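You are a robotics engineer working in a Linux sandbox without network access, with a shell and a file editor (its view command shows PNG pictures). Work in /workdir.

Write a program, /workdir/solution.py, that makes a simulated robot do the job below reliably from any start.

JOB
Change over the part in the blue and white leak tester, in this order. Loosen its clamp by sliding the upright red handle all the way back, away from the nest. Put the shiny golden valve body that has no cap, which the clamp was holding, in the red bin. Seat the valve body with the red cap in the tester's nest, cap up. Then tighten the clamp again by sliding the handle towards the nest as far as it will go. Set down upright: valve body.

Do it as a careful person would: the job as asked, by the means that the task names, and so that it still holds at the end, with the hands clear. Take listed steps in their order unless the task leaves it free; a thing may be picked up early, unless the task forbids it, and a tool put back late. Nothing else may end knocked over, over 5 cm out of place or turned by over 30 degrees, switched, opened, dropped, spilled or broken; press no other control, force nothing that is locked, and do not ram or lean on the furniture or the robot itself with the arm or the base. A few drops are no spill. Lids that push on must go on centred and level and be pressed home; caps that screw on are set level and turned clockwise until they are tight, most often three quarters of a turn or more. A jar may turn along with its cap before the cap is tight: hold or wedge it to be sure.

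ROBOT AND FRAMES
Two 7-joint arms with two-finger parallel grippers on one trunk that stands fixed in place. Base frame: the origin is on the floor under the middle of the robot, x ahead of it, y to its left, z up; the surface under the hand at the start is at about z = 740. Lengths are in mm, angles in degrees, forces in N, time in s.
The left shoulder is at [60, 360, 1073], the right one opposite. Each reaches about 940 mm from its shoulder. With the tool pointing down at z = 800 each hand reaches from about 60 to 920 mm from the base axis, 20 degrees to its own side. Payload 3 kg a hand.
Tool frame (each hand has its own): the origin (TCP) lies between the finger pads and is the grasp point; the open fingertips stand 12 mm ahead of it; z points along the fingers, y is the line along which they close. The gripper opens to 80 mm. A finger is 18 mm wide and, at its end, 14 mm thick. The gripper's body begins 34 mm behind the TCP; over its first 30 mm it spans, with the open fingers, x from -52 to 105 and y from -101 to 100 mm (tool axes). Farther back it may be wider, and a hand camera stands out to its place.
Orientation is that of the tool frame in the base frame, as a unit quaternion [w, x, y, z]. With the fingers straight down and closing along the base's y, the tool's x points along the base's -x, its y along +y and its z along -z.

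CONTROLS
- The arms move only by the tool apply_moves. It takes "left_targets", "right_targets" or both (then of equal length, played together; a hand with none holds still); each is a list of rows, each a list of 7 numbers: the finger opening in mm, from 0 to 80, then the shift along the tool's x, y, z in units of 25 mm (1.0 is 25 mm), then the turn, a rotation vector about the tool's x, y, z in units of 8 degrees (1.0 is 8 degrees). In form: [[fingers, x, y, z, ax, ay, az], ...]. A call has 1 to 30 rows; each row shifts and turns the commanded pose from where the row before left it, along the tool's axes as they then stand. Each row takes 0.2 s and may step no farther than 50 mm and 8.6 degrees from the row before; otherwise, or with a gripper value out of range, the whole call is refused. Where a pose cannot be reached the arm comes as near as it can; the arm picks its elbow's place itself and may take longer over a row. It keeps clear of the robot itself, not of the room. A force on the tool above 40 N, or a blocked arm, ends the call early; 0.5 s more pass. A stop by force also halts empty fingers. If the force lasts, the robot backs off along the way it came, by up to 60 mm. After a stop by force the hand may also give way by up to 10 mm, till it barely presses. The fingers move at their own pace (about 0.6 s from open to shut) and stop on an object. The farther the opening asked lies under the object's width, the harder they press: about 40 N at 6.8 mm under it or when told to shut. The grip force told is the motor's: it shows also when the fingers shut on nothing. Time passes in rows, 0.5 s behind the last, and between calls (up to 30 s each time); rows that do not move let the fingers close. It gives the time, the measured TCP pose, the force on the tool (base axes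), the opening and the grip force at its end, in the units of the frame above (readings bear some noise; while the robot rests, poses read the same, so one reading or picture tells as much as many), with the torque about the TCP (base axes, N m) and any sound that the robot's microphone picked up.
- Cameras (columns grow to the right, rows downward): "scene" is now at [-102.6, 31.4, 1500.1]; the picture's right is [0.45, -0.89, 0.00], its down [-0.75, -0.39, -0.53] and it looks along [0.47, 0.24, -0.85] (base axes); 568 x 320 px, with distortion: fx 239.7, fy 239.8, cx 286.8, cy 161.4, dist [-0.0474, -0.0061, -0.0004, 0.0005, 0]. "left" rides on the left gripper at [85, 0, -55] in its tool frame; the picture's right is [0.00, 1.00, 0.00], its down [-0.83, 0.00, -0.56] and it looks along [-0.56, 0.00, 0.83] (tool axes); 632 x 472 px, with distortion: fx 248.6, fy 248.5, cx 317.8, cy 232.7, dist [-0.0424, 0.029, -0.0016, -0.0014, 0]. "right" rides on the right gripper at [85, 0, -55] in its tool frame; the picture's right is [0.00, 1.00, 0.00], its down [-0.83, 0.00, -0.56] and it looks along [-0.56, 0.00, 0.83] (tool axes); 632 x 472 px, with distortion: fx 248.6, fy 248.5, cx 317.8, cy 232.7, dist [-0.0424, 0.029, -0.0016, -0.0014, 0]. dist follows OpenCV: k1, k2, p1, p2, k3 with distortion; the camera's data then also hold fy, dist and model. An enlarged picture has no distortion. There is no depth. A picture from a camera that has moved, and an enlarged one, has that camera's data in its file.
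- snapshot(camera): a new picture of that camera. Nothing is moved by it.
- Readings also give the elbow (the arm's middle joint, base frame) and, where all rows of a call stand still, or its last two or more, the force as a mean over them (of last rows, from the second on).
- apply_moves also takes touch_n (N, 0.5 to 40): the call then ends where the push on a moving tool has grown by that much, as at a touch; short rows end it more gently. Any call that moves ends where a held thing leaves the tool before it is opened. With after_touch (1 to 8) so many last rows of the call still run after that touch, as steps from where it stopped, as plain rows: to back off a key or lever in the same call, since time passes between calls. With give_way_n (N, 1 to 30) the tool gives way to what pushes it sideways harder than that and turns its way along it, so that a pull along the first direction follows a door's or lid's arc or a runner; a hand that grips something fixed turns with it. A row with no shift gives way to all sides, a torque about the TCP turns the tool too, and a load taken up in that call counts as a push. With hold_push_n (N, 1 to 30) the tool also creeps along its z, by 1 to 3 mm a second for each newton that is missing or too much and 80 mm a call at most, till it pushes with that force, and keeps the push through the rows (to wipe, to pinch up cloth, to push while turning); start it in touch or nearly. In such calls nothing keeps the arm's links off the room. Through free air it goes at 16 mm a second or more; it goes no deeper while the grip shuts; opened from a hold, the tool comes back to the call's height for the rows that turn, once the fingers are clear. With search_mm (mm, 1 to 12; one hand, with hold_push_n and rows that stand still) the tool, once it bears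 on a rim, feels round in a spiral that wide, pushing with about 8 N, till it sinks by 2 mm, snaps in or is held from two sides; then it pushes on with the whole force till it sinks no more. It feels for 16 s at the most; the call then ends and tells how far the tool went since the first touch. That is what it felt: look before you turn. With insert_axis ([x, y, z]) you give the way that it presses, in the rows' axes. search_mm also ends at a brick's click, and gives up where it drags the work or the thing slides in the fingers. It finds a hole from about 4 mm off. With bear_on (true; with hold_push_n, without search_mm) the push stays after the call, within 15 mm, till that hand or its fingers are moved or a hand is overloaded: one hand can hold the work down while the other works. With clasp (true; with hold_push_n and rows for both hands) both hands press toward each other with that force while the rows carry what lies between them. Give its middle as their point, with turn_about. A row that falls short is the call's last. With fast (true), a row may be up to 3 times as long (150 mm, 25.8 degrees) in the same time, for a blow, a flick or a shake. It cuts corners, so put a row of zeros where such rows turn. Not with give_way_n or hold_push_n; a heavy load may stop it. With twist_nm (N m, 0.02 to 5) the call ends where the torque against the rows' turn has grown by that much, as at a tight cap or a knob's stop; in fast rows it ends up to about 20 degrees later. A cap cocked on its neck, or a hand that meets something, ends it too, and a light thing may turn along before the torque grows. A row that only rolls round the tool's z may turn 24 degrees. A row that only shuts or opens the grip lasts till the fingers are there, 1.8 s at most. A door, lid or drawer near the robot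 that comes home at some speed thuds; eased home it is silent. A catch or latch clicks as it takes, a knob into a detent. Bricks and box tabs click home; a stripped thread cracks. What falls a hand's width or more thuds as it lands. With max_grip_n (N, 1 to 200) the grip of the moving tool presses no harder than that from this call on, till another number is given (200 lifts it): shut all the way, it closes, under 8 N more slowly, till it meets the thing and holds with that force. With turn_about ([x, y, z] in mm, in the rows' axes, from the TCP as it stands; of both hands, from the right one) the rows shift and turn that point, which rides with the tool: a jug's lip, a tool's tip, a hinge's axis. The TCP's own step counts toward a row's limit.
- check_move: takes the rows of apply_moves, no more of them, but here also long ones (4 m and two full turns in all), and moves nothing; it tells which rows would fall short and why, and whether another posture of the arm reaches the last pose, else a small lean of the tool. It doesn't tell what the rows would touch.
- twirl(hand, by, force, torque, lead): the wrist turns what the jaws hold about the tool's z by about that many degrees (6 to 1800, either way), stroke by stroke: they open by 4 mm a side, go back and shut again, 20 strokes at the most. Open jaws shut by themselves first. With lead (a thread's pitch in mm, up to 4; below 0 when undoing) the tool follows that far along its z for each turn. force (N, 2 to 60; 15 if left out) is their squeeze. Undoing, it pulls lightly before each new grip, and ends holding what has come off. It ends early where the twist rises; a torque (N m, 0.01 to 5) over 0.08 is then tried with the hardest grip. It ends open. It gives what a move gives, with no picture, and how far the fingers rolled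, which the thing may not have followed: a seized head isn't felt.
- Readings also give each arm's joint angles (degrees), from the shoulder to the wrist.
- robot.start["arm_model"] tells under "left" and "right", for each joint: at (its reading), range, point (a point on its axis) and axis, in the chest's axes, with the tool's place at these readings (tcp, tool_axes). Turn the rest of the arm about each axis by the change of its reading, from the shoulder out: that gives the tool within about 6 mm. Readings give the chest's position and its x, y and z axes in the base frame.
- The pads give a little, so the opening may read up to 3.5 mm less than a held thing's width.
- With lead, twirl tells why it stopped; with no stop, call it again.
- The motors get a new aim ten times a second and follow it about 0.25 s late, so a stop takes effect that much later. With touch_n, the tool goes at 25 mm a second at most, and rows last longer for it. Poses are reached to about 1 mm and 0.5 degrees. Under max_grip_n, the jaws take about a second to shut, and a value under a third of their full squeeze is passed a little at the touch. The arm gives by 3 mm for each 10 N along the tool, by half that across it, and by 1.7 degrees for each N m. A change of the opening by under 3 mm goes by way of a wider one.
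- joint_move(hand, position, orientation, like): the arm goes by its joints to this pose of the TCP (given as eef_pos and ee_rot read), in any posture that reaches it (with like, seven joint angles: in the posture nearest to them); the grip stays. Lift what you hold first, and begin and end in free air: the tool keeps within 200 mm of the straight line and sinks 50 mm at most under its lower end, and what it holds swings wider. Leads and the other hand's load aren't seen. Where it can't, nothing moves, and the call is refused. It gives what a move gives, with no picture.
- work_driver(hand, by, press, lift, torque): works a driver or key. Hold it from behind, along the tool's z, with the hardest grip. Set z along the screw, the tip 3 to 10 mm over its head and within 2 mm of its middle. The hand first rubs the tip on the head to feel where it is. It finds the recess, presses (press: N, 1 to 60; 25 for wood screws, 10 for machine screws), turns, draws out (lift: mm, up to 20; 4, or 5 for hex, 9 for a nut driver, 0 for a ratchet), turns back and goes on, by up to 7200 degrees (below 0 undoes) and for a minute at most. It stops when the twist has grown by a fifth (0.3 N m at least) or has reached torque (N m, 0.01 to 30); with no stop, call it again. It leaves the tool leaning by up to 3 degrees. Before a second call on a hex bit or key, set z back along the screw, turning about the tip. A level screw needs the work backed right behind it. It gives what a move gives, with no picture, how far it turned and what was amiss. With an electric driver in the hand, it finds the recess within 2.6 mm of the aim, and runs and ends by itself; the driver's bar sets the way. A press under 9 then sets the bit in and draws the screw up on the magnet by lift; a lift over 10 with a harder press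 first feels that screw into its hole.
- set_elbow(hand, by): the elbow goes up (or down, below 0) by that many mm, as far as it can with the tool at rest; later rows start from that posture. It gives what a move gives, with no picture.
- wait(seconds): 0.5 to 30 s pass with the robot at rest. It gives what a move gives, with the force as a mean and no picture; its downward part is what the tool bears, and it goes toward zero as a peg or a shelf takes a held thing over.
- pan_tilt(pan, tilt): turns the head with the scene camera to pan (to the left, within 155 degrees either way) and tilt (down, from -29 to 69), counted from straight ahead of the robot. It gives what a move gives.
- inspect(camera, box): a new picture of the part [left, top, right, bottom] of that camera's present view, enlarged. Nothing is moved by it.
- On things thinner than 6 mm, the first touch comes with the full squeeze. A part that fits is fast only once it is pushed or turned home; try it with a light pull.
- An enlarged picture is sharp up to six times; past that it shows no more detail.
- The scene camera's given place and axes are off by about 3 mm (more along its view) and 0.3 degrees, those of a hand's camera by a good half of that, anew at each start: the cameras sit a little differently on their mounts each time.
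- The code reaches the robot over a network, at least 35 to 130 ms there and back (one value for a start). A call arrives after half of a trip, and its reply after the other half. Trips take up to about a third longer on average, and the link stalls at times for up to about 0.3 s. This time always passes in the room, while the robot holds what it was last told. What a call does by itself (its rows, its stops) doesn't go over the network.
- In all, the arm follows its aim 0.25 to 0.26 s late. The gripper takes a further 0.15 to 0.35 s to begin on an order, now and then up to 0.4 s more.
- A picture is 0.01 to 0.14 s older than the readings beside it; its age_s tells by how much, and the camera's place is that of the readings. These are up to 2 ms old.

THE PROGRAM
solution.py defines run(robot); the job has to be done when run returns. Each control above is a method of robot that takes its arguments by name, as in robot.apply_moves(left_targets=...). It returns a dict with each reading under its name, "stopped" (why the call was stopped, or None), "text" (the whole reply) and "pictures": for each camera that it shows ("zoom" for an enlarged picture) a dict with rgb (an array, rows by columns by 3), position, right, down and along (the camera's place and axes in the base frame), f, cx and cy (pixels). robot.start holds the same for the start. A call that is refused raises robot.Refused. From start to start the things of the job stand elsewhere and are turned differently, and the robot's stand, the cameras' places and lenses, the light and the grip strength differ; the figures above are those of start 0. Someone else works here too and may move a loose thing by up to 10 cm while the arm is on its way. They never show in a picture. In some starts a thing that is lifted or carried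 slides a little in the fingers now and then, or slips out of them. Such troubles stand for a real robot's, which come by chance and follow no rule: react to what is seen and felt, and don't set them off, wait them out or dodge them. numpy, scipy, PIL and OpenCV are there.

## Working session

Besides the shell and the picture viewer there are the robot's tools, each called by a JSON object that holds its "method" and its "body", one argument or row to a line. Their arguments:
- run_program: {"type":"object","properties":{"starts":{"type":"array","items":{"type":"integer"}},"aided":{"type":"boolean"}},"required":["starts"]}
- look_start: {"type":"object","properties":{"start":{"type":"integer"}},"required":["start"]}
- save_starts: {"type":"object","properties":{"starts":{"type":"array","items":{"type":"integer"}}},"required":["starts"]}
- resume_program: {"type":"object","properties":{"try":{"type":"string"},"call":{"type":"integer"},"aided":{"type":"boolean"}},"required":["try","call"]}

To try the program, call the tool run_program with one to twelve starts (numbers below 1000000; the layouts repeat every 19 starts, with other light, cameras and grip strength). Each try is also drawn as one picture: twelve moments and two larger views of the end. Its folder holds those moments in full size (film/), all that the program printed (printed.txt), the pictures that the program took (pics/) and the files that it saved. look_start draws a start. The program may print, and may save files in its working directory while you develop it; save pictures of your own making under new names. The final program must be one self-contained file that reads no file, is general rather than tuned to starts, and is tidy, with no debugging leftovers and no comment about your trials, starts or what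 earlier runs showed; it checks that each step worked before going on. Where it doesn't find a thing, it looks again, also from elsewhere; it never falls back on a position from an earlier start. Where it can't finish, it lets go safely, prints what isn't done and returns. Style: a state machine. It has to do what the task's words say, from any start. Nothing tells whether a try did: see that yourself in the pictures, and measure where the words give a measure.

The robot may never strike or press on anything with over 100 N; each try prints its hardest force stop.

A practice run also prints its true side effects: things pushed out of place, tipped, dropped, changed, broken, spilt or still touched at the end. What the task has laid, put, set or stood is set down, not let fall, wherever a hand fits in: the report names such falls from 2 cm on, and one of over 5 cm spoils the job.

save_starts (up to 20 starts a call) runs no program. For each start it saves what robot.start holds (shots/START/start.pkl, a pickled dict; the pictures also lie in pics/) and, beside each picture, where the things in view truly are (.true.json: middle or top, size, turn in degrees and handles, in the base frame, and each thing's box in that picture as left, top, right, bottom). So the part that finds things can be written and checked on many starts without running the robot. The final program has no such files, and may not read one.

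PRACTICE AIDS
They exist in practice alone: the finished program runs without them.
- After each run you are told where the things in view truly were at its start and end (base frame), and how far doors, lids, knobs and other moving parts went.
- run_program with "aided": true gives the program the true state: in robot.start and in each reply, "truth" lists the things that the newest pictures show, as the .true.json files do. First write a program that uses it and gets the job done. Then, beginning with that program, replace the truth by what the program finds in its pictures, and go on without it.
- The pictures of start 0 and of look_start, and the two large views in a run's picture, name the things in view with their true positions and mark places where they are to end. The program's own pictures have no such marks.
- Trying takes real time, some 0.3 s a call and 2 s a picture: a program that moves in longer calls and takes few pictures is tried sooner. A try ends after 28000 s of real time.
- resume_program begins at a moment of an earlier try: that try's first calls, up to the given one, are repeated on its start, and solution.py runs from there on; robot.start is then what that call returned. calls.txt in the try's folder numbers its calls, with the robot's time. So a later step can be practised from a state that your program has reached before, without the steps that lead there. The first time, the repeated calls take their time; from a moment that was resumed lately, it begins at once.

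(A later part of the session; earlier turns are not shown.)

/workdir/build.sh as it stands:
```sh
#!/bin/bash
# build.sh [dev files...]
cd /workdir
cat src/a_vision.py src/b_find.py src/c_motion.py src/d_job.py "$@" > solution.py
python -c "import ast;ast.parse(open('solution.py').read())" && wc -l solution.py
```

```bash
cd /workdir && cat src/z_dev.py src/y_drop.py inj.py; ls runs
```

```text
# ---- development logging
import pickle as _pickle, builtins as _b, time as _time
_log = open('log.txt', 'w'); _shots = []; _clock = [0.0]; _state = ['']
def _f(v):
    if isinstance(v, Pose):
        return '(%s yaw %.1f tilt %.1f)' % (np.round(v.p, 1), heading(v.R[:, 0]), v.tilt)
    if isinstance(v, (tuple, list)): return '[' + ', '.join(map(_f, v)) + ']'
    if isinstance(v, (float, np.floating)): return '%.2f' % v
    return str(v)
def log(*a): _b.print('%6.1f' % _clock[0], *map(_f, a), file=_log, flush=True)
def print(*a):
    _b.print(*a); log('PRINT', *a)
def _wrap(owner, name, after):
    f = getattr(owner, name) if owner else globals()[name]
    def g(*a, **k):
        r = f(*a, **k); after(r, *a, **k); return r
    setattr(owner, name, g) if owner else globals().__setitem__(name, g)
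def _read(r, arm, reply):
    _clock[0] = reply['clock']; arm.last = reply
_wrap(Arm, 'read', _read)
_wrap(Arm, 'play', lambda r, arm, rows, goal, **k: log('   ', arm.hand[0], len(rows), 'to', np.round(goal.p, 1), 'yaw %.0f lean %.0f' % (yaw_of(goal), lean_of(goal)), 'err', np.round(arm.pose.p - goal.p, 1), 'w', arm.width, 'F', arm.last[arm.hand + '_wrist_force'], 'TOUCH' if r else '', arm.last.get('sound', '')))
_n_looks = [0]
def _looked(v, arm):
    _n_looks[0] += 1; log("    look", _n_looks[0], np.round(np.median(arm.mount_errors, 0), 1) if arm.mount_errors else None)
_wrap(Arm, "look", _looked)
_wrap(None, 'fit_valve', lambda r, views, shape, c: log('    fit_valve', len(views), 'capped' if shape is CAPPED_VALVE else 'bare', r))
_wrap(None, 'fit_tester', lambda r, *a: log('    tester', r))
_wrap(None, 'find_bin', lambda r, *a: log('    bin', r))
_fp = fit_pose
def fit_pose(views, shape, guess, leeway, *a):
    r = _fp(views, shape, guess, leeway, *a)
    if (shape is BARE_VALVE or shape is CAPPED_VALVE) and leeway[0] < 10: log('    valve fit', r, 'moved', np.round(r[0].p - guess.p, 1))
    return r
_wrap(Changeover, 'choose_grasp', lambda r, c: log('    chose', r, c.arm.hand, *( (c.grasp.opening, 'pick yaw %.0f lean %.0f' % (yaw_of(c.valve * c.grasp.pose), lean_of(c.valve * c.grasp.pose)), 'target', c.target, 'put yaw %.0f lean %.0f' % (yaw_of(c.target * c.grasp.pose), lean_of(c.target * c.grasp.pose))) if r else ())))
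def _staged(name):
    f = getattr(Changeover, name)
    def g(self):
        _state[0] = name; log(name.upper(), 'valve', self.valve); t = _time.process_time()
        try: return f(self)
        finally: log('    cpu %.1f' % (_time.process_time() - t))
    setattr(Changeover, name, g)
for _n in 'survey loosen find plan take carry set_down put_back tighten'.split(): _staged(_n)

_look0 = Arm.look
def _look(arm):
    snap = arm.robot.snapshot
    class R:
        def __getattr__(s, n): return getattr(rob, n)
        def snapshot(s, **k):
            r = snap(**k); arm.shot = r; return r
    rob = arm.robot; arm.robot = R()
    try: v = _look0(arm)
    finally: arm.robot = rob
    return v
Arm.look = _look
def _truth(c):
    name = 'cracked valve body' if c.shape is BARE_VALVE else 'capped valve body'
    t = [t for t in c.arm.shot.get('truth', []) if t['name'] == name]
    return t[0] if t else None
_lal = Changeover.measure_load
def _measure_load(c, **k):
    before = c.held; v = _lal(c, **k); t = _truth(c)
    log('    LOAD', 'SLID' if angle(c.held.R[:,2], before.R[:,2]) > 0.15 else 'same', v.tool * c.held, 'true', t and (t['centre'], t['yaw'], t['tilt']))
    return v
Changeover.measure_load = _measure_load
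_ex = Changeover.examine
def _examine(c, place):
    v = _ex(c, place); t = _truth(c)
    log('    EXAMINED', v, 'true', t and (t['centre'], t['yaw'], t['tilt']))
    return v
Changeover.examine = _examine


# ---- development: one injected drop
_inj = {}
_init0 = Changeover.__init__
def _init(c, robot):
    _init0(c, robot)
    rng = np.random.default_rng(int(abs(robot.start['pictures']['left']['position'][0] * 1000 + robot.start['right_eef_pos'][1] * 77)))
    _inj.update(c=c, bare=WHICH == 'bare' or WHICH == 'any' and rng.random() < 0.5, row=int(rng.integers(*ROWS)), done=False)
Changeover.__init__ = _init
_play0 = Arm.play
def _play(arm, rows, goal, **k):
    c = _inj['c']
    if not _inj['done'] and c.held is not None and arm.opening == 0 and (c.shape is BARE_VALVE) == _inj['bare'] and _state[0] in ('carry', 'set_down'):
        if _inj['row'] < len(rows):
            _inj['done'] = True; n = _inj['row']
            r = arm.robot.apply_moves(**{arm.hand + '_targets': rows[:n] + [[45.0] + rows[n][1:], [45.0, 0, 0, 0, 0, 0, 0]]})
            r = arm.robot.apply_moves(**{arm.hand + '_targets': [[0.0, 0, 0, 0, 0, 0, 0]]})
            arm.read(r); arm.aim = arm.pose
            print('INJECTED DROP', 'bare' if _inj['bare'] else 'capped', np.round(arm.pose.p))
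            raise Trouble('the held thing left the tool')
        _inj['row'] -= len(rows)
    return _play0(arm, rows, goal, **k)
Arm.play = _play
WHICH='any';ROWS=(3,22)
002_start1
003_start1
004_start0
004_start16
004_start18
005_start2
005_start3
005_start4
005_start5
005_start6
005_start7
005_start8
005_start9
006_start1
007_start1
008_start4
009_start4
010_start19
011_start19
012_start19
013_start1
014_start1
015_start1
016_start20
016_start21
016_start22
016_start23
016_start24
016_start25
017_start26
017_start27
017_start28
017_start29
017_start30
017_start31
017_start32
017_start37
018_start33
018_start34
018_start35
018_start36
019_start33
019_start34
019_start35
019_start38
019_start39
019_start40
```

```bash
cd /workdir && ./build.sh src/z_dev.py && cat dbg.py data.py | head -80; cat t24.py; ls runs/019_start33 runs/019_start33/pics | head -80
```

```text
1177 solution.py
import sys;sys.path.insert(0,'src')
from data import *
from mont import mont
import glob
for f in sorted(glob.glob('/workdir/src/[ab]_*.py')):exec(open(f).read())
def mkview(x,hide=True):
    T=Pose(*x['tcp']);v=View(x['pic'],T)
    if hide:
        for p in finger_shape(x['width']):v.hide(T(p))
    return v
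def draw(v,parts=(),maps=False,crop=None,s=2):
    im=v.rgb[:,:,::-1].clip(0,255).astype(np.uint8).copy()
    if maps:
        m=v.maps;im=(np.dstack([m['green']+0.4*m['white'],m['gold']+0.4*m['white'],m['red']+m['gold']+0.4*m['white']]).clip(0,1)*255*(0.4+0.6*v.free[...,None])).astype(np.uint8)
    im=cv2.resize(im,None,fx=s,fy=s,interpolation=cv2.INTER_CUBIC)
    for i,a,b,sh,n in outline(v,parts):
        P=v.project(parts[i].points);sp=P[a]*(1-sh)+P[b]*sh
        for p in sp:cv2.circle(im,tuple(int(t) for t in ((p+0.5)*s-0.5).round()),1,(0,255,0),-1)
    if crop:im=im[int(crop[1]*s):int(crop[3]*s),int(crop[0]*s):int(crop[2]*s)]
    return im[::-1,::-1].copy()
def true_tester(x):return Pose(x['truth']['leak tester nest']['top'],np.eye(3))
def true_valve(x,name):
    t=x['truth'][name];R=rot('z',t['yaw']);return Pose(np.array(t['centre'])-[0,0,6.4],R)
def true_bin(x):
    t=x['truth']['scrap bin'];return Pose(np.array(t['centre'])-[0,0,30],rot('z',t['yaw']))
import pickle,glob,re
def shots(tags=None,runs=('004','005')):
    out=[]
    for r in runs:
        for f in sorted(glob.glob(f'/workdir/runs/{r}_start*/shots.pkl'),key=lambda f:int(re.search(r'start(\d+)',f).group(1))):
            s=int(re.search(r'start(\d+)',f).group(1))
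            for x in pickle.load(open(f,'rb')):
                if tags is None or x['tag'] in tags:x['start']=s;out.append(x)
    return out
import glob,sys,time,collections
for f in sorted(glob.glob('/workdir/src/[a-d]_*.py')):exec(open(f).read())
def mk(side):
    a=Arm.__new__(Arm);a.hand='left' if side>0 else 'right';a.shoulder=np.array([60,360*side,1073.]);a.aim=Pose([500,0,950],DOWN);a.reaches=lambda w:True;return a
rng=np.random.default_rng(1)
def world():
    c=Changeover.__new__(Changeover);c.left,c.right=mk(1),mk(-1);c.arm=c.left;c.use=lambda a:setattr(c,'arm',a)
    N=np.array([rng.choice([740,790]),rng.choice([85,135,185]),768.]);c.tester=Pose(N,np.eye(3));c.slide=0
    c.bin=Pose([rng.uniform(320,650),N[1]-rng.uniform(190,260),740],rot('z',rng.uniform(0,90)))
    c.clutter=[box([-65,65],[-90,90],[18])+[N[0]-185,N[1]+65,740],box([-60,60],[-60,60],[60])+[N[0]-210,N[1]-385,740]]
    return c,N
res=collections.Counter();t0=time.time();fails=[]
for k in range(int(sys.argv[1])):
    c,N=world();c.shape=CAPPED_VALVE if k%2 else BARE_VALVE
    where=sys.argv[2]
    roll=rng.choice([-112,-60,-37,37,60,112]);yaw=-90+rng.normal(0,30)
    if where=='nest': p=N+[0,rng.uniform(-12,2),20.8];yaw=-90;roll=rng.choice([-120,-60,-37,37,60,120])
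    elif where=='bin': c.shape=BARE_VALVE;p=c.bin([*rng.uniform(-25,25,2),24.8])
    else:
        while 1:
            p=np.array([N[0]-rng.uniform(76,380),N[1]+rng.uniform(-170,30),760.8])
            if abs(c.bin.inverse()(p)[:2]).max()>88:break
        if c.shape is BARE_VALVE:c.clutter.append(box([-21,21],[-27,27],[60])+[N[0]-340,N[1]-55,740])
        if np.linalg.norm(p[:2]-N[:2]-[-340,-55])<55:continue
    c.valve=Pose(p,rot('z',yaw)@rot('x',roll));path=[]
    if where=='end':c.valve=Pose(p+[0,0,6],rot('z',rng.uniform(0,360))@rot('y',rng.choice([90,-90])))
    for step in range(6):
        if not c.choose_grasp():ok=False;break
        path.append('%d/%d'%(c.grasp.width,c.target.tilt));c.valve=c.target
        if c.target.tilt<1 and (c.seated(c.valve) if c.shape is CAPPED_VALVE else c.in_bin(c.valve)):ok=True;break
    else: ok=False
    res[(ok,' '.join(path))]+=1
    if not ok:fails.append((np.round(p-N).astype(int).tolist(),int(yaw),int(roll),path))
print(where,sum(n for (ok,_),n in res.items() if ok),'/',sum(res.values()),'%.0fs'%(time.time()-t0));print(res.most_common(8));print(fails[:8])
runs/019_start33:
calls.txt
film
film.png
log.txt
pics
printed.txt
solution.py

runs/019_start33/pics:
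000_left.json
000_left.png
000_right.json
000_right.png
000_scene.json
000_scene.png
004_left.json
004_left.png
006_left.json
006_left.png
008_left.json
008_left.png
011_left.json
011_left.png
022_left.json
022_left.png
025_left.json
025_left.png
027_left.json
027_left.png
031_left.json
031_left.png
035_left.json
035_left.png
038_left.json
038_left.png
040_left.json
040_left.png
052_left.json
052_left.png
054_left.json
054_left.png
056_left.json
056_left.png
059_left.json
059_left.png
061_left.json
061_left.png
065_left.json
065_left.png
068_left.json
068_left.png
071_left.json
071_left.png
078_left.json
078_left.png
081_left.json
081_left.png
083_left.json
083_left.png
085_left.json
085_left.png
089_left.json
089_left.png
091_left.json
091_left.png
094_left.json
094_left.png
096_left.json
096_left.png
099_left.json
099_left.png
102_left.json
102_left.png
104_left.json
104_left.png
106_left.json
106_left.png
110_left.json
110_left.png
```

{"method": "run_program", "body": {
  "starts": [41,42,43,44,45,46]
}}

```text
start 41: the program ran to its end; ended at 119 s after 85 calls; force stops 0; side effects: none; picture: runs/020_start41/film.png
truly, at the start (base frame, mm): tester clamp middle [740.0, -5.0, 811.0], slid to 27.0 (shut 0.0, open 35.0); cracked valve body middle [740.0, 85.0, 795.0], turned -90.0 degrees; scrap bin middle [607.0, -76.0, 770.0], turned 37.0 degrees; capped valve body middle [400.0, 30.0, 767.0], turned -90.0 degrees; leak tester nest top [740.0, 85.0, 768.0], turned -90.0 degrees; finished parts tray middle [555.0, 150.0, 750.0], turned -90.0 degrees; press lever middle [812.0, -290.0, 1095.0], turned to -0.0 degrees (shut 0.0, open 100.0); red dust cap middle [400.0, 24.0, 791.0], turned -90.0 degrees; press ram middle [800.0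, -240.0, 966.0], slid to 0.0 (shut 0.0, open 42.0); rework bin middle [530.0, -300.0, 770.0], turned -88.0 degrees; brass valve blank middle [595.0, 350.0, 771.0], turned -88.0 degrees; brass valve blank middle [525.0, 420.0, 771.0], turned -96.0 degrees; marking punch middle [800.0, -240.0, 867.0], slid to -0.0 (shut 0.0, open 5.0); air valve lever middle [850.0, 74.0, 924.0], turned to 0.0 degrees (shut 0.0, open 90.0); blank tray middle [560.0, 420.0, 750.0], turned -90.0 degrees; sponge middle [530.0, -480.0, 756.0]
truly, at the end (base frame, mm): tester clamp middle [740.0, 0.0, 811.0], slid to 32.5 (shut 0.0, open 35.0); cracked valve body middle [607.0, -77.0, 771.0], turned -89.0 degrees; scrap bin middle [607.0, -76.0, 770.0], turned 37.0 degrees; capped valve body middle [740.0, 88.0, 795.0], turned -90.0 degrees; leak tester nest top [740.0, 85.0, 768.0], turned -90.0 degrees; red dust cap middle [740.0, 82.0, 819.0], turned -90.0 degrees; air valve lever middle [850.0, 74.0, 924.0], turned to 0.0 degrees (shut 0.0, open 90.0); test button middle [850.0, -20.0, 897.0], slid to -0.0 (shut 0.0, open 4.0); finished parts tray middle [555.0, 150.0, 750.0], turned -90.0 degrees; press ram middle [800.0, -240.0, 966.0], slid to 0.0 (shut 0.0, open 42.0); marking punch middle [800.0, -240.0, 867.0], slid to -0.0 (shut 0.0, open 5.0); small spray bottle trigger middle [295.0, -720.0, 920.0], turned to -0.0 degrees (shut 0.0, open 20.0); thread plug gauge middle [890.0, 250.0, 753.0], turned -82.0 degrees; brass valve blank middle [595.0, 350.0, 771.0], turned -88.0 degrees; small spray bottle middle [300.0, -690.0, 852.0], turned 80.0 degrees; press lever middle [812.0, -290.0, 1095.0], turned to -0.0 degrees (shut 0.0, open 100.0)
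truly, parts that move: tester clamp slides from 0 (shut) to 35 (open) mm: 27 at the start, -0 to 32.5 on the way, 32.5 at the end; press lever turns from 0 (shut) to 100 (open) degrees: -0 at the start, -0 to -0 on the way, -0 at the end; press ram slides from 0 (shut) to 42 (open) mm: 0 at the start, 0 to 0 on the way, 0 at the end; marking punch slides from 0 (shut) to 5 (open) mm: -0 at the start, -0 to -0 on the way, -0 at the end; air valve lever turns from 0 (shut) to 90 (open) degrees: 0 at the start, 0 to 0 on the way, 0 at the end; small spray bottle trigger turns from 0 (shut) to 20 (open) degrees: -0 at the start, -0 to -0 on the way, -0 at the end; test button slides from 0 (shut) to 4 (open) mm: -0 at the start, -0 to -0 on the way, -0 at the end; bench scale tare button slides from 0 (shut) to 2 (open) mm: -0 at the start, -0 to -0 on the way, -0 at the end
The changeover is done.

start 42: the program ran to its end; ended at 142 s after 99 calls; force stops 0; side effects: none; picture: runs/020_start42/film.png
truly, at the start (base frame, mm): tester clamp middle [740.0, 45.0, 811.0], slid to 27.0 (shut 0.0, open 35.0); cracked valve body middle [740.0, 135.0, 795.0], turned -90.0 degrees; scrap bin middle [363.0, -240.0, 770.0], turned 114.0 degrees; capped valve body middle [400.0, 80.0, 767.0], turned -90.0 degrees; leak tester nest top [740.0, 135.0, 768.0], turned -90.0 degrees; press lever middle [812.0, -240.0, 1095.0], turned to -0.0 degrees (shut 0.0, open 100.0); press ram middle [800.0, -190.0, 966.0], slid to 0.0 (shut 0.0, open 42.0); marking punch middle [800.0, -190.0, 867.0], slid to -0.0 (shut 0.0, open 5.0); air valve lever middle [850.0, 124.0, 924.0], turned to 0.0 degrees (shut 0.0, open 90.0); finished parts tray middle [555.0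, 200.0, 750.0], turned -90.0 degrees; test button middle [850.0, 30.0, 897.0], slid to -0.0 (shut 0.0, open 4.0); rework bin middle [530.0, -250.0, 770.0], turned -88.0 degrees; red dust cap middle [400.0, 74.0, 791.0], turned -90.0 degrees; brass valve blank middle [595.0, 400.0, 771.0], turned -88.0 degrees; deburring brush middle [870.0, -430.0, 883.0], turned to 0.0 degrees (shut 0.0, open 360.0); brush switch middle [747.0, -430.0, 780.0], turned to -30.0 degrees (shut -30.0, open 30.0)
truly, at the end (base frame, mm): tester clamp middle [740.0, 50.0, 811.0], slid to 32.5 (shut 0.0, open 35.0); cracked valve body middle [363.0, -240.0, 771.0], turned -89.0 degrees; scrap bin middle [363.0, -240.0, 770.0], turned 114.0 degrees; capped valve body middle [739.0, 138.0, 795.0], turned -90.0 degrees; leak tester nest top [740.0, 135.0, 768.0], turned -90.0 degrees; red dust cap middle [739.0, 132.0, 819.0], turned -90.0 degrees; air valve lever middle [850.0, 124.0, 924.0], turned to 0.0 degrees (shut 0.0, open 90.0); test button middle [850.0, 30.0, 897.0], slid to -0.0 (shut 0.0, open 4.0); finished parts tray middle [555.0, 200.0, 750.0], turned -90.0 degrees; small spray bottle trigger middle [295.0, -670.0, 920.0], turned to -0.0 degrees (shut 0.0, open 20.0); press ram middle [800.0, -190.0, 966.0], slid to 0.0 (shut 0.0, open 42.0); marking punch middle [800.0, -190.0, 867.0], slid to -0.0 (shut 0.0, open 5.0); thread plug gauge middle [890.0, 300.0, 753.0], turned -82.0 degrees; small spray bottle middle [300.0, -640.0, 852.0], turned 80.0 degrees; brass valve blank middle [595.0, 400.0, 771.0], turned -88.0 degrees; bench scale tare button middle [739.0, 425.0, 759.0], slid to -0.0 (shut 0.0, open 2.0)
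truly, parts that move: tester clamp slides from 0 (shut) to 35 (open) mm: 27 at the start, -0 to 32.5 on the way, 32.5 at the end; press lever turns from 0 (shut) to 100 (open) degrees: -0 at the start, -0 to -0 on the way, -0 at the end; press ram slides from 0 (shut) to 42 (open) mm: 0 at the start, 0 to 0 on the way, 0 at the end; marking punch slides from 0 (shut) to 5 (open) mm: -0 at the start, -0 to -0 on the way, -0 at the end; air valve lever turns from 0 (shut) to 90 (open) degrees: 0 at the start, 0 to 0 on the way, 0 at the end; test button slides from 0 (shut) to 4 (open) mm: -0 at the start, -0 to -0 on the way, -0 at the end; deburring brush turns from 0 (shut) to 360 (open) degrees: 0 at the start, 0 to 0 on the way, 0 at the end; brush switch turns from -30 (shut) to 30 (open) degrees: -30 at the start, -30 to -30 on the way, -30 at the end
CARRY: stopped in row 7 (left hand): the held thing left the tool; the commanded pose is now the measured one
The changeover is done.

start 43: the program ran to its end; ended at 123 s after 83 calls; force stops 0; side effects: none; picture: runs/020_start43/film.png
truly, at the start (base frame, mm): tester clamp middle [740.0, 45.0, 811.0], slid to 27.0 (shut 0.0, open 35.0); cracked valve body middle [740.0, 135.0, 795.0], turned -90.0 degrees; scrap bin middle [432.0, -77.0, 770.0], turned 86.0 degrees; capped valve body middle [400.0, 80.0, 767.0], turned -90.0 degrees; leak tester nest top [740.0, 135.0, 768.0], turned -90.0 degrees; press lever middle [812.0, -240.0, 1095.0], turned to -0.0 degrees (shut 0.0, open 100.0); press ram middle [800.0, -190.0, 966.0], slid to 0.0 (shut 0.0, open 42.0); brass valve blank middle [595.0, 400.0, 771.0], turned -88.0 degrees; finished parts tray middle [555.0, 200.0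, 750.0], turned -90.0 degrees; marking punch middle [800.0, -190.0, 867.0], slid to -0.0 (shut 0.0, open 5.0); brass valve blank middle [525.0, 470.0, 771.0], turned -96.0 degrees; blank tray middle [560.0, 470.0, 750.0], turned -90.0 degrees; air valve lever middle [850.0, 124.0, 924.0], turned to 0.0 degrees (shut 0.0, open 90.0); rework bin middle [530.0, -250.0, 770.0], turned -88.0 degrees; red dust cap middle [400.0, 74.0, 791.0], turned -90.0 degrees; bench scale tare button middle [739.0, 425.0, 759.0], slid to -0.0 (shut 0.0, open 2.0)
truly, at the end (base frame, mm): tester clamp middle [740.0, 50.0, 811.0], slid to 32.5 (shut 0.0, open 35.0); cracked valve body middle [433.0, -78.0, 771.0], turned -88.0 degrees; scrap bin middle [432.0, -77.0, 770.0], turned 86.0 degrees; capped valve body middle [739.0, 138.0, 795.0], turned -90.0 degrees; leak tester nest top [740.0, 135.0, 768.0], turned -90.0 degrees; red dust cap middle [739.0, 132.0, 819.0], turned -90.0 degrees; air valve lever middle [850.0, 124.0, 924.0], turned to 0.0 degrees (shut 0.0, open 90.0); test button middle [850.0, 30.0, 897.0], slid to -0.0 (shut 0.0, open 4.0); finished parts tray middle [555.0, 200.0, 750.0], turned -90.0 degrees; small spray bottle trigger middle [295.0, -670.0, 920.0], turned to -0.0 degrees (shut 0.0, open 20.0); press ram middle [800.0, -190.0, 966.0], slid to 0.0 (shut 0.0, open 42.0); marking punch middle [800.0, -190.0, 867.0], slid to -0.0 (shut 0.0, open 5.0); thread plug gauge middle [890.0, 300.0, 753.0], turned -82.0 degrees; small spray bottle middle [300.0, -640.0, 852.0], turned 80.0 degrees; brass valve blank middle [595.0, 400.0, 771.0], turned -88.0 degrees; bench scale tare button middle [739.0, 425.0, 759.0], slid to -0.0 (shut 0.0, open 2.0)
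truly, parts that move: tester clamp slides from 0 (shut) to 35 (open) mm: 27 at the start, -0 to 32.5 on the way, 32.5 at the end; press lever turns from 0 (shut) to 100 (open) degrees: -0 at the start, -0 to -0 on the way, -0 at the end; press ram slides from 0 (shut) to 42 (open) mm: 0 at the start, 0 to 0 on the way, 0 at the end; marking punch slides from 0 (shut) to 5 (open) mm: -0 at the start, -0 to -0 on the way, -0 at the end; air valve lever turns from 0 (shut) to 90 (open) degrees: 0 at the start, 0 to 0 on the way, 0 at the end; bench scale tare button slides from 0 (shut) to 2 (open) mm: -0 at the start, -0 to -0 on the way, -0 at the end; test button slides from 0 (shut) to 4 (open) mm: -0 at the start, -0 to -0 on the way, -0 at the end; small spray bottle trigger turns from 0 (shut) to 20 (open) degrees: -0 at the start, -0 to -0 on the way, -0 at the end
The changeover is done.

start 44: the program ran to its end; ended at 124 s after 84 calls; force stops 0; side effects: none; picture: runs/020_start44/film.png
truly, at the start (base frame, mm): tester clamp middle [740.0, 45.0, 811.0], slid to 27.0 (shut 0.0, open 35.0); cracked valve body middle [740.0, 135.0, 795.0], turned -90.0 degrees; scrap bin middle [334.0, -53.0, 770.0], turned -155.0 degrees; capped valve body middle [400.0, 80.0, 767.0], turned -90.0 degrees; leak tester nest top [740.0, 135.0, 768.0], turned -90.0 degrees; press ram middle [800.0, -190.0, 966.0], slid to 0.0 (shut 0.0, open 42.0); press lever middle [812.0, -240.0, 1095.0], turned to -0.0 degrees (shut 0.0, open 100.0); marking punch middle [800.0, -190.0, 867.0], slid to -0.0 (shut 0.0, open 5.0); rework bin middle [530.0, -250.0, 770.0], turned -88.0 degrees; air valve lever middle [850.0, 124.0, 924.0], turned to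 0.0 degrees (shut 0.0, open 90.0); sponge middle [530.0, -430.0, 756.0]; finished parts tray middle [555.0, 200.0, 750.0], turned -90.0 degrees; brass valve blank middle [595.0, 400.0, 771.0], turned -88.0 degrees; brush switch middle [747.0, -430.0, 780.0], turned to -30.0 degrees (shut -30.0, open 30.0); deburring brush middle [870.0, -430.0, 883.0], turned to 0.0 degrees (shut 0.0, open 360.0); red dust cap middle [400.0, 74.0, 791.0], turned -90.0 degrees
truly, at the end (base frame, mm): tester clamp middle [740.0, 50.0, 811.0], slid to 32.5 (shut 0.0, open 35.0); cracked valve body middle [330.0, -53.0, 771.0], turned -89.0 degrees; scrap bin middle [334.0, -53.0, 770.0], turned -155.0 degrees; capped valve body middle [739.0, 138.0, 795.0], turned -90.0 degrees; leak tester nest top [740.0, 135.0, 768.0], turned -90.0 degrees; red dust cap middle [739.0, 132.0, 819.0], turned -90.0 degrees; air valve lever middle [850.0, 124.0, 924.0], turned to 0.0 degrees (shut 0.0, open 90.0); test button middle [850.0, 30.0, 897.0], slid to -0.0 (shut 0.0, open 4.0); finished parts tray middle [555.0, 200.0, 750.0], turned -90.0 degrees; small spray bottle trigger middle [295.0, -670.0, 920.0], turned to -0.0 degrees (shut 0.0, open 20.0); press ram middle [800.0, -190.0, 966.0], slid to 0.0 (shut 0.0, open 42.0); marking punch middle [800.0, -190.0, 867.0], slid to -0.0 (shut 0.0, open 5.0); thread plug gauge middle [890.0, 300.0, 753.0], turned -82.0 degrees; small spray bottle middle [300.0, -640.0, 852.0], turned 80.0 degrees; brass valve blank middle [595.0, 400.0, 771.0], turned -88.0 degrees; bench scale tare button middle [739.0, 425.0, 759.0], slid to -0.0 (shut 0.0, open 2.0)
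truly, parts that move: tester clamp slides from 0 (shut) to 35 (open) mm: 27 at the start, -0 to 32.5 on the way, 32.5 at the end; press ram slides from 0 (shut) to 42 (open) mm: 0 at the start, 0 to 0 on the way, 0 at the end; press lever turns from 0 (shut) to 100 (open) degrees: -0 at the start, -0 to -0 on the way, -0 at the end; marking punch slides from 0 (shut) to 5 (open) mm: -0 at the start, -0 to -0 on the way, -0 at the end; air valve lever turns from 0 (shut) to 90 (open) degrees: 0 at the start, 0 to 0 on the way, 0 at the end; brush switch turns from -30 (shut) to 30 (open) degrees: -30 at the start, -30 to -30 on the way, -30 at the end; deburring brush turns from 0 (shut) to 360 (open) degrees: 0 at the start, 0 to 0 on the way, 0 at the end; bench scale tare button slides from 0 (shut) to 2 (open) mm: -0 at the start, -0 to -0 on the way, -0 at the end
The changeover is done.

start 45: the program ran to its end; ended at 130 s after 88 calls; force stops 0; side effects: none; picture: runs/020_start45/film.png
truly, at the start (base frame, mm): tester clamp middle [740.0, -5.0, 811.0], slid to 27.0 (shut 0.0, open 35.0); cracked valve body middle [740.0, 85.0, 795.0], turned -90.0 degrees; scrap bin middle [358.0, -101.0, 770.0], turned 146.0 degrees; capped valve body middle [400.0, 30.0, 767.0], turned -90.0 degrees; leak tester nest top [740.0, 85.0, 768.0], turned -90.0 degrees; rework bin middle [530.0, -300.0, 770.0], turned -88.0 degrees; brass valve blank middle [595.0, 350.0, 771.0], turned -88.0 degrees; finished parts tray middle [555.0, 150.0, 750.0], turned -90.0 degrees; press ram middle [800.0, -240.0, 966.0], slid to 0.0 (shut 0.0, open 42.0); sponge middle [530.0, -480.0, 756.0]; press lever middle [812.0, -290.0, 1095.0], turned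 to -0.0 degrees (shut 0.0, open 100.0); air valve lever middle [850.0, 74.0, 924.0], turned to 0.0 degrees (shut 0.0, open 90.0); brass valve blank middle [525.0, 420.0, 771.0], turned -96.0 degrees; blank tray middle [560.0, 420.0, 750.0], turned -90.0 degrees; marking punch middle [800.0, -240.0, 867.0], slid to -0.0 (shut 0.0, open 5.0); bench scale tare button middle [739.0, 375.0, 759.0], slid to -0.0 (shut 0.0, open 2.0)
truly, at the end (base frame, mm): tester clamp middle [740.0, 0.0, 811.0], slid to 32.5 (shut 0.0, open 35.0); cracked valve body middle [358.0, -101.0, 771.0], turned -89.0 degrees; scrap bin middle [358.0, -101.0, 770.0], turned 146.0 degrees; capped valve body middle [738.0, 88.0, 795.0], turned -90.0 degrees; leak tester nest top [740.0, 85.0, 768.0], turned -90.0 degrees; red dust cap middle [738.0, 82.0, 819.0], turned -90.0 degrees; air valve lever middle [850.0, 74.0, 924.0], turned to 0.0 degrees (shut 0.0, open 90.0); test button middle [850.0, -20.0, 897.0], slid to -0.0 (shut 0.0, open 4.0); finished parts tray middle [555.0, 150.0, 750.0], turned -90.0 degrees; press ram middle [800.0, -240.0, 966.0], slid to 0.0 (shut 0.0, open 42.0); marking punch middle [800.0, -240.0, 867.0], slid to -0.0 (shut 0.0, open 5.0); small spray bottle trigger middle [295.0, -720.0, 920.0], turned to -0.0 degrees (shut 0.0, open 20.0); thread plug gauge middle [890.0, 250.0, 753.0], turned -82.0 degrees; brass valve blank middle [595.0, 350.0, 771.0], turned -88.0 degrees; small spray bottle middle [300.0, -690.0, 852.0], turned 80.0 degrees; bench scale tare button middle [739.0, 375.0, 759.0], slid to -0.0 (shut 0.0, open 2.0)
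truly, parts that move: tester clamp slides from 0 (shut) to 35 (open) mm: 27 at the start, 0 to 32.5 on the way, 32.5 at the end; press ram slides from 0 (shut) to 42 (open) mm: 0 at the start, 0 to 0 on the way, 0 at the end; press lever turns from 0 (shut) to 100 (open) degrees: -0 at the start, -0 to -0 on the way, -0 at the end; air valve lever turns from 0 (shut) to 90 (open) degrees: 0 at the start, 0 to 0 on the way, 0 at the end; marking punch slides from 0 (shut) to 5 (open) mm: -0 at the start, -0 to -0 on the way, -0 at the end; bench scale tare button slides from 0 (shut) to 2 (open) mm: -0 at the start, -0 to -0 on the way, -0 at the end; small spray bottle trigger turns from 0 (shut) to 20 (open) degrees: -0 at the start, -0 to -0 on the way, -0 at the end; test button slides from 0 (shut) to 4 (open) mm: -0 at the start, -0 to -0 on the way, -0 at the end
The changeover is done.

start 46: the program ran to its end; ended at 126 s after 84 calls; force stops 0; side effects: none; picture: runs/020_start46/film.png
truly, at the start (base frame, mm): tester clamp middle [790.0, 45.0, 811.0], slid to 27.0 (shut 0.0, open 35.0); cracked valve body middle [790.0, 135.0, 795.0], turned -90.0 degrees; scrap bin middle [652.0, -77.0, 770.0], turned 151.0 degrees; capped valve body middle [450.0, 80.0, 767.0], turned -90.0 degrees; leak tester nest top [790.0, 135.0, 768.0], turned -90.0 degrees; rework bin middle [580.0, -250.0, 770.0], turned -88.0 degrees; press ram middle [850.0, -190.0, 966.0], slid to 0.0 (shut 0.0, open 42.0); marking punch middle [850.0, -190.0, 867.0], slid to -0.0 (shut 0.0, open 5.0); red dust cap middle [450.0, 74.0, 791.0], turned -90.0 degrees; sponge middle [580.0, -430.0, 756.0]; brass valve blank middle [645.0, 400.0, 771.0],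 turned -88.0 degrees; finished parts tray middle [605.0, 200.0, 750.0], turned -90.0 degrees; brass valve blank middle [575.0, 470.0, 771.0], turned -96.0 degrees; blank tray middle [610.0, 470.0, 750.0], turned -90.0 degrees; brass valve blank middle [575.0, 540.0, 771.0], turned -86.0 degrees; brass valve blank middle [645.0, 540.0, 771.0], turned 93.0 degrees
truly, at the end (base frame, mm): tester clamp middle [790.0, 50.0, 811.0], slid to 32.5 (shut 0.0, open 35.0); cracked valve body middle [650.0, -78.0, 771.0], turned -88.0 degrees; scrap bin middle [652.0, -77.0, 770.0], turned 151.0 degrees; capped valve body middle [789.0, 138.0, 795.0], turned -90.0 degrees; leak tester nest top [790.0, 135.0, 768.0], turned -90.0 degrees; red dust cap middle [789.0, 132.0, 819.0], turned -90.0 degrees; air valve lever middle [900.0, 124.0, 924.0], turned to 0.0 degrees (shut 0.0, open 90.0); test button middle [900.0, 30.0, 897.0], slid to -0.0 (shut 0.0, open 4.0); finished parts tray middle [605.0, 200.0, 750.0], turned -90.0 degrees; small spray bottle trigger middle [345.0, -670.0, 920.0], turned to -0.0 degrees (shut 0.0, open 20.0); press ram middle [850.0, -190.0, 966.0], slid to 0.0 (shut 0.0, open 42.0); marking punch middle [850.0, -190.0, 867.0], slid to -0.0 (shut 0.0, open 5.0); small spray bottle middle [350.0, -640.0, 852.0], turned 80.0 degrees; thread plug gauge middle [940.0, 300.0, 753.0], turned -82.0 degrees; brass valve blank middle [645.0, 400.0, 771.0], turned -88.0 degrees; bench scale tare button middle [789.0, 425.0, 759.0], slid to -0.0 (shut 0.0, open 2.0)
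truly, parts that move: tester clamp slides from 0 (shut) to 35 (open) mm: 27 at the start, -0 to 32.5 on the way, 32.5 at the end; press ram slides from 0 (shut) to 42 (open) mm: 0 at the start, 0 to 0 on the way, 0 at the end; marking punch slides from 0 (shut) to 5 (open) mm: -0 at the start, -0 to -0 on the way, -0 at the end; small spray bottle trigger turns from 0 (shut) to 20 (open) degrees: -0 at the start, -0 to -0 on the way, -0 at the end; air valve lever turns from 0 (shut) to 90 (open) degrees: 0 at the start, 0 to 0 on the way, 0 at the end; test button slides from 0 (shut) to 4 (open) mm: -0 at the start, -0 to -0 on the way, -0 at the end; bench scale tare button slides from 0 (shut) to 2 (open) mm: -0 at the start, -0 to -0 on the way, -0 at the end; brush switch turns from -30 (shut) to 30 (open) degrees: -30 at the start, -30 to -30 on the way, -30 at the end
The changeover is done.
```

```bash
cd /workdir && cat runs/020_start42/log.txt | cut -c1-210 | sed -n 18,120p; cat runs/020_start42/printed.txt
```

```text
  14.5     tester [([739.7 133.9 768.9] yaw 0.1 tilt 0.0), 27.51, 0.90]
  17.3     l 9 to [725.2   3.4 882.6] yaw 0 lean 25 err [-0.1  0.6  0.1] w 50.30 F [-0.20, 0.00, -0.60]  
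  19.3     l 5 to [740.    3.4 850.9] yaw 0 lean 25 err [-0.5  0.2  0.1] w 50.30 F [-0.30, 0.00, 0.60]  
  20.9     l 1 to [740.    3.4 850.9] yaw 0 lean 25 err [-0.4  0.3 -0.1] w 22.00 F [0.20, 0.80, 0.40]  
  25.2     l 19 to [740.1 -34.1 850.9] yaw 0 lean 25 err [-0.6 10.9 -0.3] w 22.00 F [-1.60, 2.90, 0.00] TOUCH 
  26.9     l 6 to [740.1 -34.1 850.9] yaw 0 lean 25 err [-0.6 10.9 -0.3] w 22.00 F [-0.50, 0.40, -0.40] TOUCH 
  28.1     l 1 to [739.5 -23.2 850.6] yaw 0 lean 25 err [0.1 0.  0. ] w 49.80 F [-0.30, 0.10, 0.00]  
  29.3     l 3 to [707.9 -23.4 918.6] yaw 0 lean 25 err [-0.7 -0.4  0.3] w 49.80 F [-0.50, -0.10, -0.40]  
  29.3     cpu 0.1
  29.3 LOOSEN valve None
  31.2     l 7 to [689.8  88.8 938.9] yaw 0 lean 0 err [ 0.8 -0.3 -0.6] w 79.80 F [0.10, 0.80, -0.90]  
  31.2     look 6 [-0.7  0.3 -0.1]
  31.2     tester [([739.3 133.9 768.8] yaw 0.2 tilt 0.0), 0.57, 0.93]
  31.2     cpu 0.1
  31.2 FIND valve ([739.3 133.9 789.6] yaw -89.8 tilt 0.0)
  33.4     l 7 to [569.3 133.9 930. ] yaw -0 lean 0 err [ 0.9  0.2 -0.2] w 79.80 F [-0.70, 0.10, 1.00]  
  33.4     look 7 [-0.7  0.3 -0.1]
  35.5     l 7 to [699.3 133.9 930. ] yaw -0 lean 0 err [ 1.5  0.7 -0.5] w 79.80 F [0.50, 0.20, -0.10]  
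  35.5     look 8 [-0.7  0.3 -0.1]
  35.5     bin None
  35.5     fit_valve 2 capped [([740.3 134.4 788.1] yaw -90.3 tilt 121.6), 0.84]
  35.5     fit_valve 2 bare [([740.9 134.4 787.4] yaw -90.5 tilt 1.0), 0.91]
  35.5     EXAMINED ([740.9 134.4 787.4] yaw -90.5 tilt 1.0) true None
  35.5     cpu 0.6
  35.5 PLAN valve ([740.9 134.4 787.4] yaw -90.5 tilt 1.0)
  35.5     chose True left 30.70 pick yaw -1 lean 0 target ([ 363.4 -239.9  764.8] yaw -89.8 tilt 0.0) put yaw 0 lean 0
  35.5     cpu 0.2
  35.5 TAKE valve ([740.9 134.4 787.4] yaw -90.5 tilt 0.0)
  38.8     l 6 to [740.9 128.4 848.8] yaw -1 lean 0 err [ 0.9 -0.4 -1.1] w 31.20 F [-0.40, 0.60, 0.60]  
  38.8     look 9 [-0.7  0.3 -0.1]
  38.8     valve fit [([740.4 135.1 788.9] yaw -89.7 tilt 0.2), 0.86] moved [-0.6  0.7  1.5]
  39.9     l 2 to [740.4 129.1 850.3] yaw 0 lean 0 err [0.3 0.1 0.1] w 31.20 F [-0.40, 0.20, 0.30]  
  42.1     l 8 to [740.4 129.1 820.9] yaw 0 lean 0 err [ 0.6 -0.4  1.3] w 31.20 F [0.90, 0.50, 2.00]  
  43.3     l 1 to [740.4 129.1 820.9] yaw 0 lean 0 err [ 0.6 -0.4  1.4] w 17.20 F [0.00, -0.10, 2.80]  
  43.3     look 10 [-0.7  0.3 -0.1]
  43.3     valve fit [([739.6 134.8 790.1] yaw -91.7 tilt 2.1), 0.92] moved [-0.7 -0.4  0.8]
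  43.3     valve fit [([739.8 134.9 789.7] yaw -91.6 tilt 0.0), 0.94] moved [-0.6 -0.3  0.4]
  43.3     LOAD same ([739.8 134.9 789.7] yaw -91.6 tilt 0.0) true None
  43.3     cpu 0.2
  43.3 CARRY valve ([740.4 135.1 788.9] yaw -89.7 tilt 0.0)
  45.0     l 5 to [740.4 129.1 876. ] yaw 0 lean 0 err [-0.3  0.   0.6] w 17.20 F [0.80, -0.20, -2.20]  
  45.0     look 11 [-0.7  0.3 -0.1]
  45.0     valve fit [([739.2 135.  843.6] yaw -91.1 tilt 1.1), 0.88] moved [ 0.6 -0.1 -0.5]
  45.0     valve fit [([739.2 135.1 843.5] yaw -91.3 tilt 0.0), 0.90] moved [ 0.6 -0.1 -0.6]
  45.0     LOAD same ([739.2 135.1 843.5] yaw -91.3 tilt 0.0) true None
  51.0     l 26 to [ 364.8 -246.   876. ] yaw 2 lean 0 err [ 1.7 -0.5 -0.8] w 17.20 F [0.10, -0.40, -3.80]  
  51.0     look 12 [-0.7  0.3 -0.1]
  51.0     valve fit [([ 365.1 -241.1  839.8] yaw -92.3 tilt 0.4), 0.76] moved [-0.4 -0.2 -2.3]
  51.0     valve fit [([ 365.1 -241.2  839.9] yaw -92.5 tilt 0.5), 0.77] moved [-0.5 -0.3 -2.2]
  51.0     LOAD same ([ 365.1 -241.2  839.9] yaw -92.5 tilt 0.5) true None
  51.0     bin ([ 362.  -241.2  740. ] yaw 23.9 tilt 0.0)
  51.0     cpu 0.3
  51.0 SET_DOWN valve ([740.4 135.1 788.9] yaw -89.7 tilt 0.0)
  52.2     l 2 to [ 364.9 -245.6  878.9] yaw 5 lean 0 err [ 0.1 -0.2 -0.1] w 17.20 F [0.90, -0.20, -3.10]  
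  55.4     l 13 to [ 364.9 -245.6  818.7] yaw 5 lean 0 err [ 0.8 -0.2  0.6] w 17.20 F [0.70, 0.40, -2.90]  
  56.4     l 2 to [ 364.9 -245.6  818.7] yaw 5 lean 0 err [-0.4 -0.1 -0.1] w 17.20 F [0.40, 0.10, -2.70]  
  58.5     l 16 to [ 364.9 -245.6  770.7] yaw 5 lean 0 err [-0.5 -0.7 30.3] w 17.20 F [1.20, 0.40, -2.80] TOUCH 
  59.6     l 11 to [ 364.9 -245.6  770.7] yaw 5 lean 0 err [-0.6 -0.2 30.3] w 17.20 F [0.00, 0.40, -1.70] TOUCH 
  61.2     l 1 to [ 364.3 -245.8  801. ] yaw 5 lean 0 err [0.1 0.  0. ] w 31.60 F [-0.10, 0.70, 0.40]  
  63.4     l 8 to [ 364.1 -245.8  920. ] yaw 5 lean 0 err [0.1 0.1 0.5] w 31.60 F [-0.40, -0.40, 0.80]  
  63.4     cpu 0.0
  63.4 FIND valve ([ 362.9 -240.1  765.1] yaw -89.7 tilt 0.2)
  65.8     l 6 to [ 282.9 -240.1  930. ] yaw -0 lean 0 err [0.2 1.  0. ] w 79.80 F [0.40, 0.30, 0.10]  
  65.8     look 13 [-0.7  0.3 -0.1]
  67.9     l 7 to [ 412.9 -240.1  930. ] yaw -0 lean 0 err [ 0.4 -0.6  0.3] w 79.80 F [-0.90, -0.30, -0.10]  
  67.9     look 14 [-0.7  0.3  0. ]
  67.9     bin ([ 363.3 -240.8  740. ] yaw 24.0 tilt 0.0)
  67.9     fit_valve 2 capped [([ 362.5 -240.6  766.1] yaw -89.0 tilt 121.4), 0.86]
  67.9     fit_valve 2 bare [([ 362.5 -240.6  765.8] yaw -89.3 tilt 0.8), 0.94]
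  67.9     EXAMINED ([ 362.5 -240.6  765.8] yaw -89.3 tilt 0.8) true None
  67.9     cpu 0.6
  67.9 FIND valve None
  71.5     l 12 to [ 520.   60. 1080.] yaw -0 lean 10 err [ 1.3  1.  -1.8] w 79.80 F [-0.20, -1.80, -0.20]  
  71.5     look 15 [-0.7  0.3 -0.1]
  71.5     fit_valve 1 capped [([399.2  79.4 753.2] yaw -89.0 tilt 2.2), 0.85]
  71.5     fit_valve 1 capped [([ 362.7 -241.4  765.7] yaw -87.6 tilt 116.3), 0.87]
  74.4     l 10 to [320.8  82.6 930. ] yaw -0 lean 0 err [ 1.8  0.4 -0.6] w 79.80 F [-0.20, -0.10, -0.10]  
  74.4     look 16 [-0.7  0.3 -0. ]
  76.5     l 7 to [450.8  82.6 930. ] yaw -0 lean 0 err [ 1.2 -0.3 -1.1] w 79.80 F [-0.50, 0.10, 0.00]  
  76.5     look 17 [-0.7  0.3 -0. ]
  76.5     bin None
  76.5     fit_valve 2 capped [([400.9  79.3 759.8] yaw -89.9 tilt 0.6), 0.83]
  76.5     EXAMINED ([400.9  79.3 759.8] yaw -89.9 tilt 0.6) true None
  76.5     cpu 0.7
  76.5 PLAN valve ([400.9  79.3 759.8] yaw -89.9 tilt 0.6)
  76.5     chose True left 37.30 pick yaw 0 lean 0 target ([739.3 133.9 789.6] yaw -89.8 tilt 0.0) put yaw 0 lean 0
  76.5     cpu 0.0
  76.5 TAKE valve ([400.9  79.3 759.8] yaw -89.9 tilt 0.0)
  79.4     l 7 to [400.9  73.3 821.2] yaw 0 lean 0 err [ 0.3 -0.2 -1.2] w 37.50 F [0.90, -0.20, 0.20]  
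  79.4     look 18 [-0.7  0.3 -0. ]
  79.4     valve fit [([401.   80.  760.1] yaw -89.9 tilt 0.3), 0.91] moved [0.2 0.7 0.3]
  80.5     l 2 to [401.   74.  821.6] yaw 0 lean 0 err [-0.1 -0.3 -0.2] w 37.50 F [-0.60, 0.00, -0.60]  
  82.5     l 7 to [401.   74.  795.6] yaw 0 lean 0 err [ 0.6 -0.3  0. ] w 37.50 F [-0.70, 0.80, 0.30]  
  83.7     l 1 to [401.   74.  795.6] yaw 0 lean 0 err [ 0.6 -0.4  0. ] w 24.40 F [-0.30, -0.70, 0.60]  
  83.7     look 19 [-0.7  0.3 -0. ]
  83.7     valve fit [([401.1  79.8 760.7] yaw -89.9 tilt 0.9), 0.77] moved [ 0.3 -0.2  0.1]
  83.7     valve fit [([400.8  79.6 760.7] yaw -90.9 tilt 0.1), 0.79] moved [ 0.  -0.3  0.1]
  83.7     LOAD same ([400.8  79.6 760.7] yaw -90.9 tilt 0.1) true None
  83.7     cpu 0.2
  83.7 CARRY valve ([401.   80.  760.1] yaw -89.9 tilt 0.0)
  86.0     cpu 0.0
  86.0 PRINT CARRY: stopped in row 7 (left hand): the held thing left the tool; the commanded pose is now the measured one
  86.0 PUT_BACK valve ([401.   80.  760.1] yaw -89.9 tilt 0.0)
CARRY: stopped in row 7 (left hand): the held thing left the tool; the commanded pose is now the measured one
The changeover is done.
```

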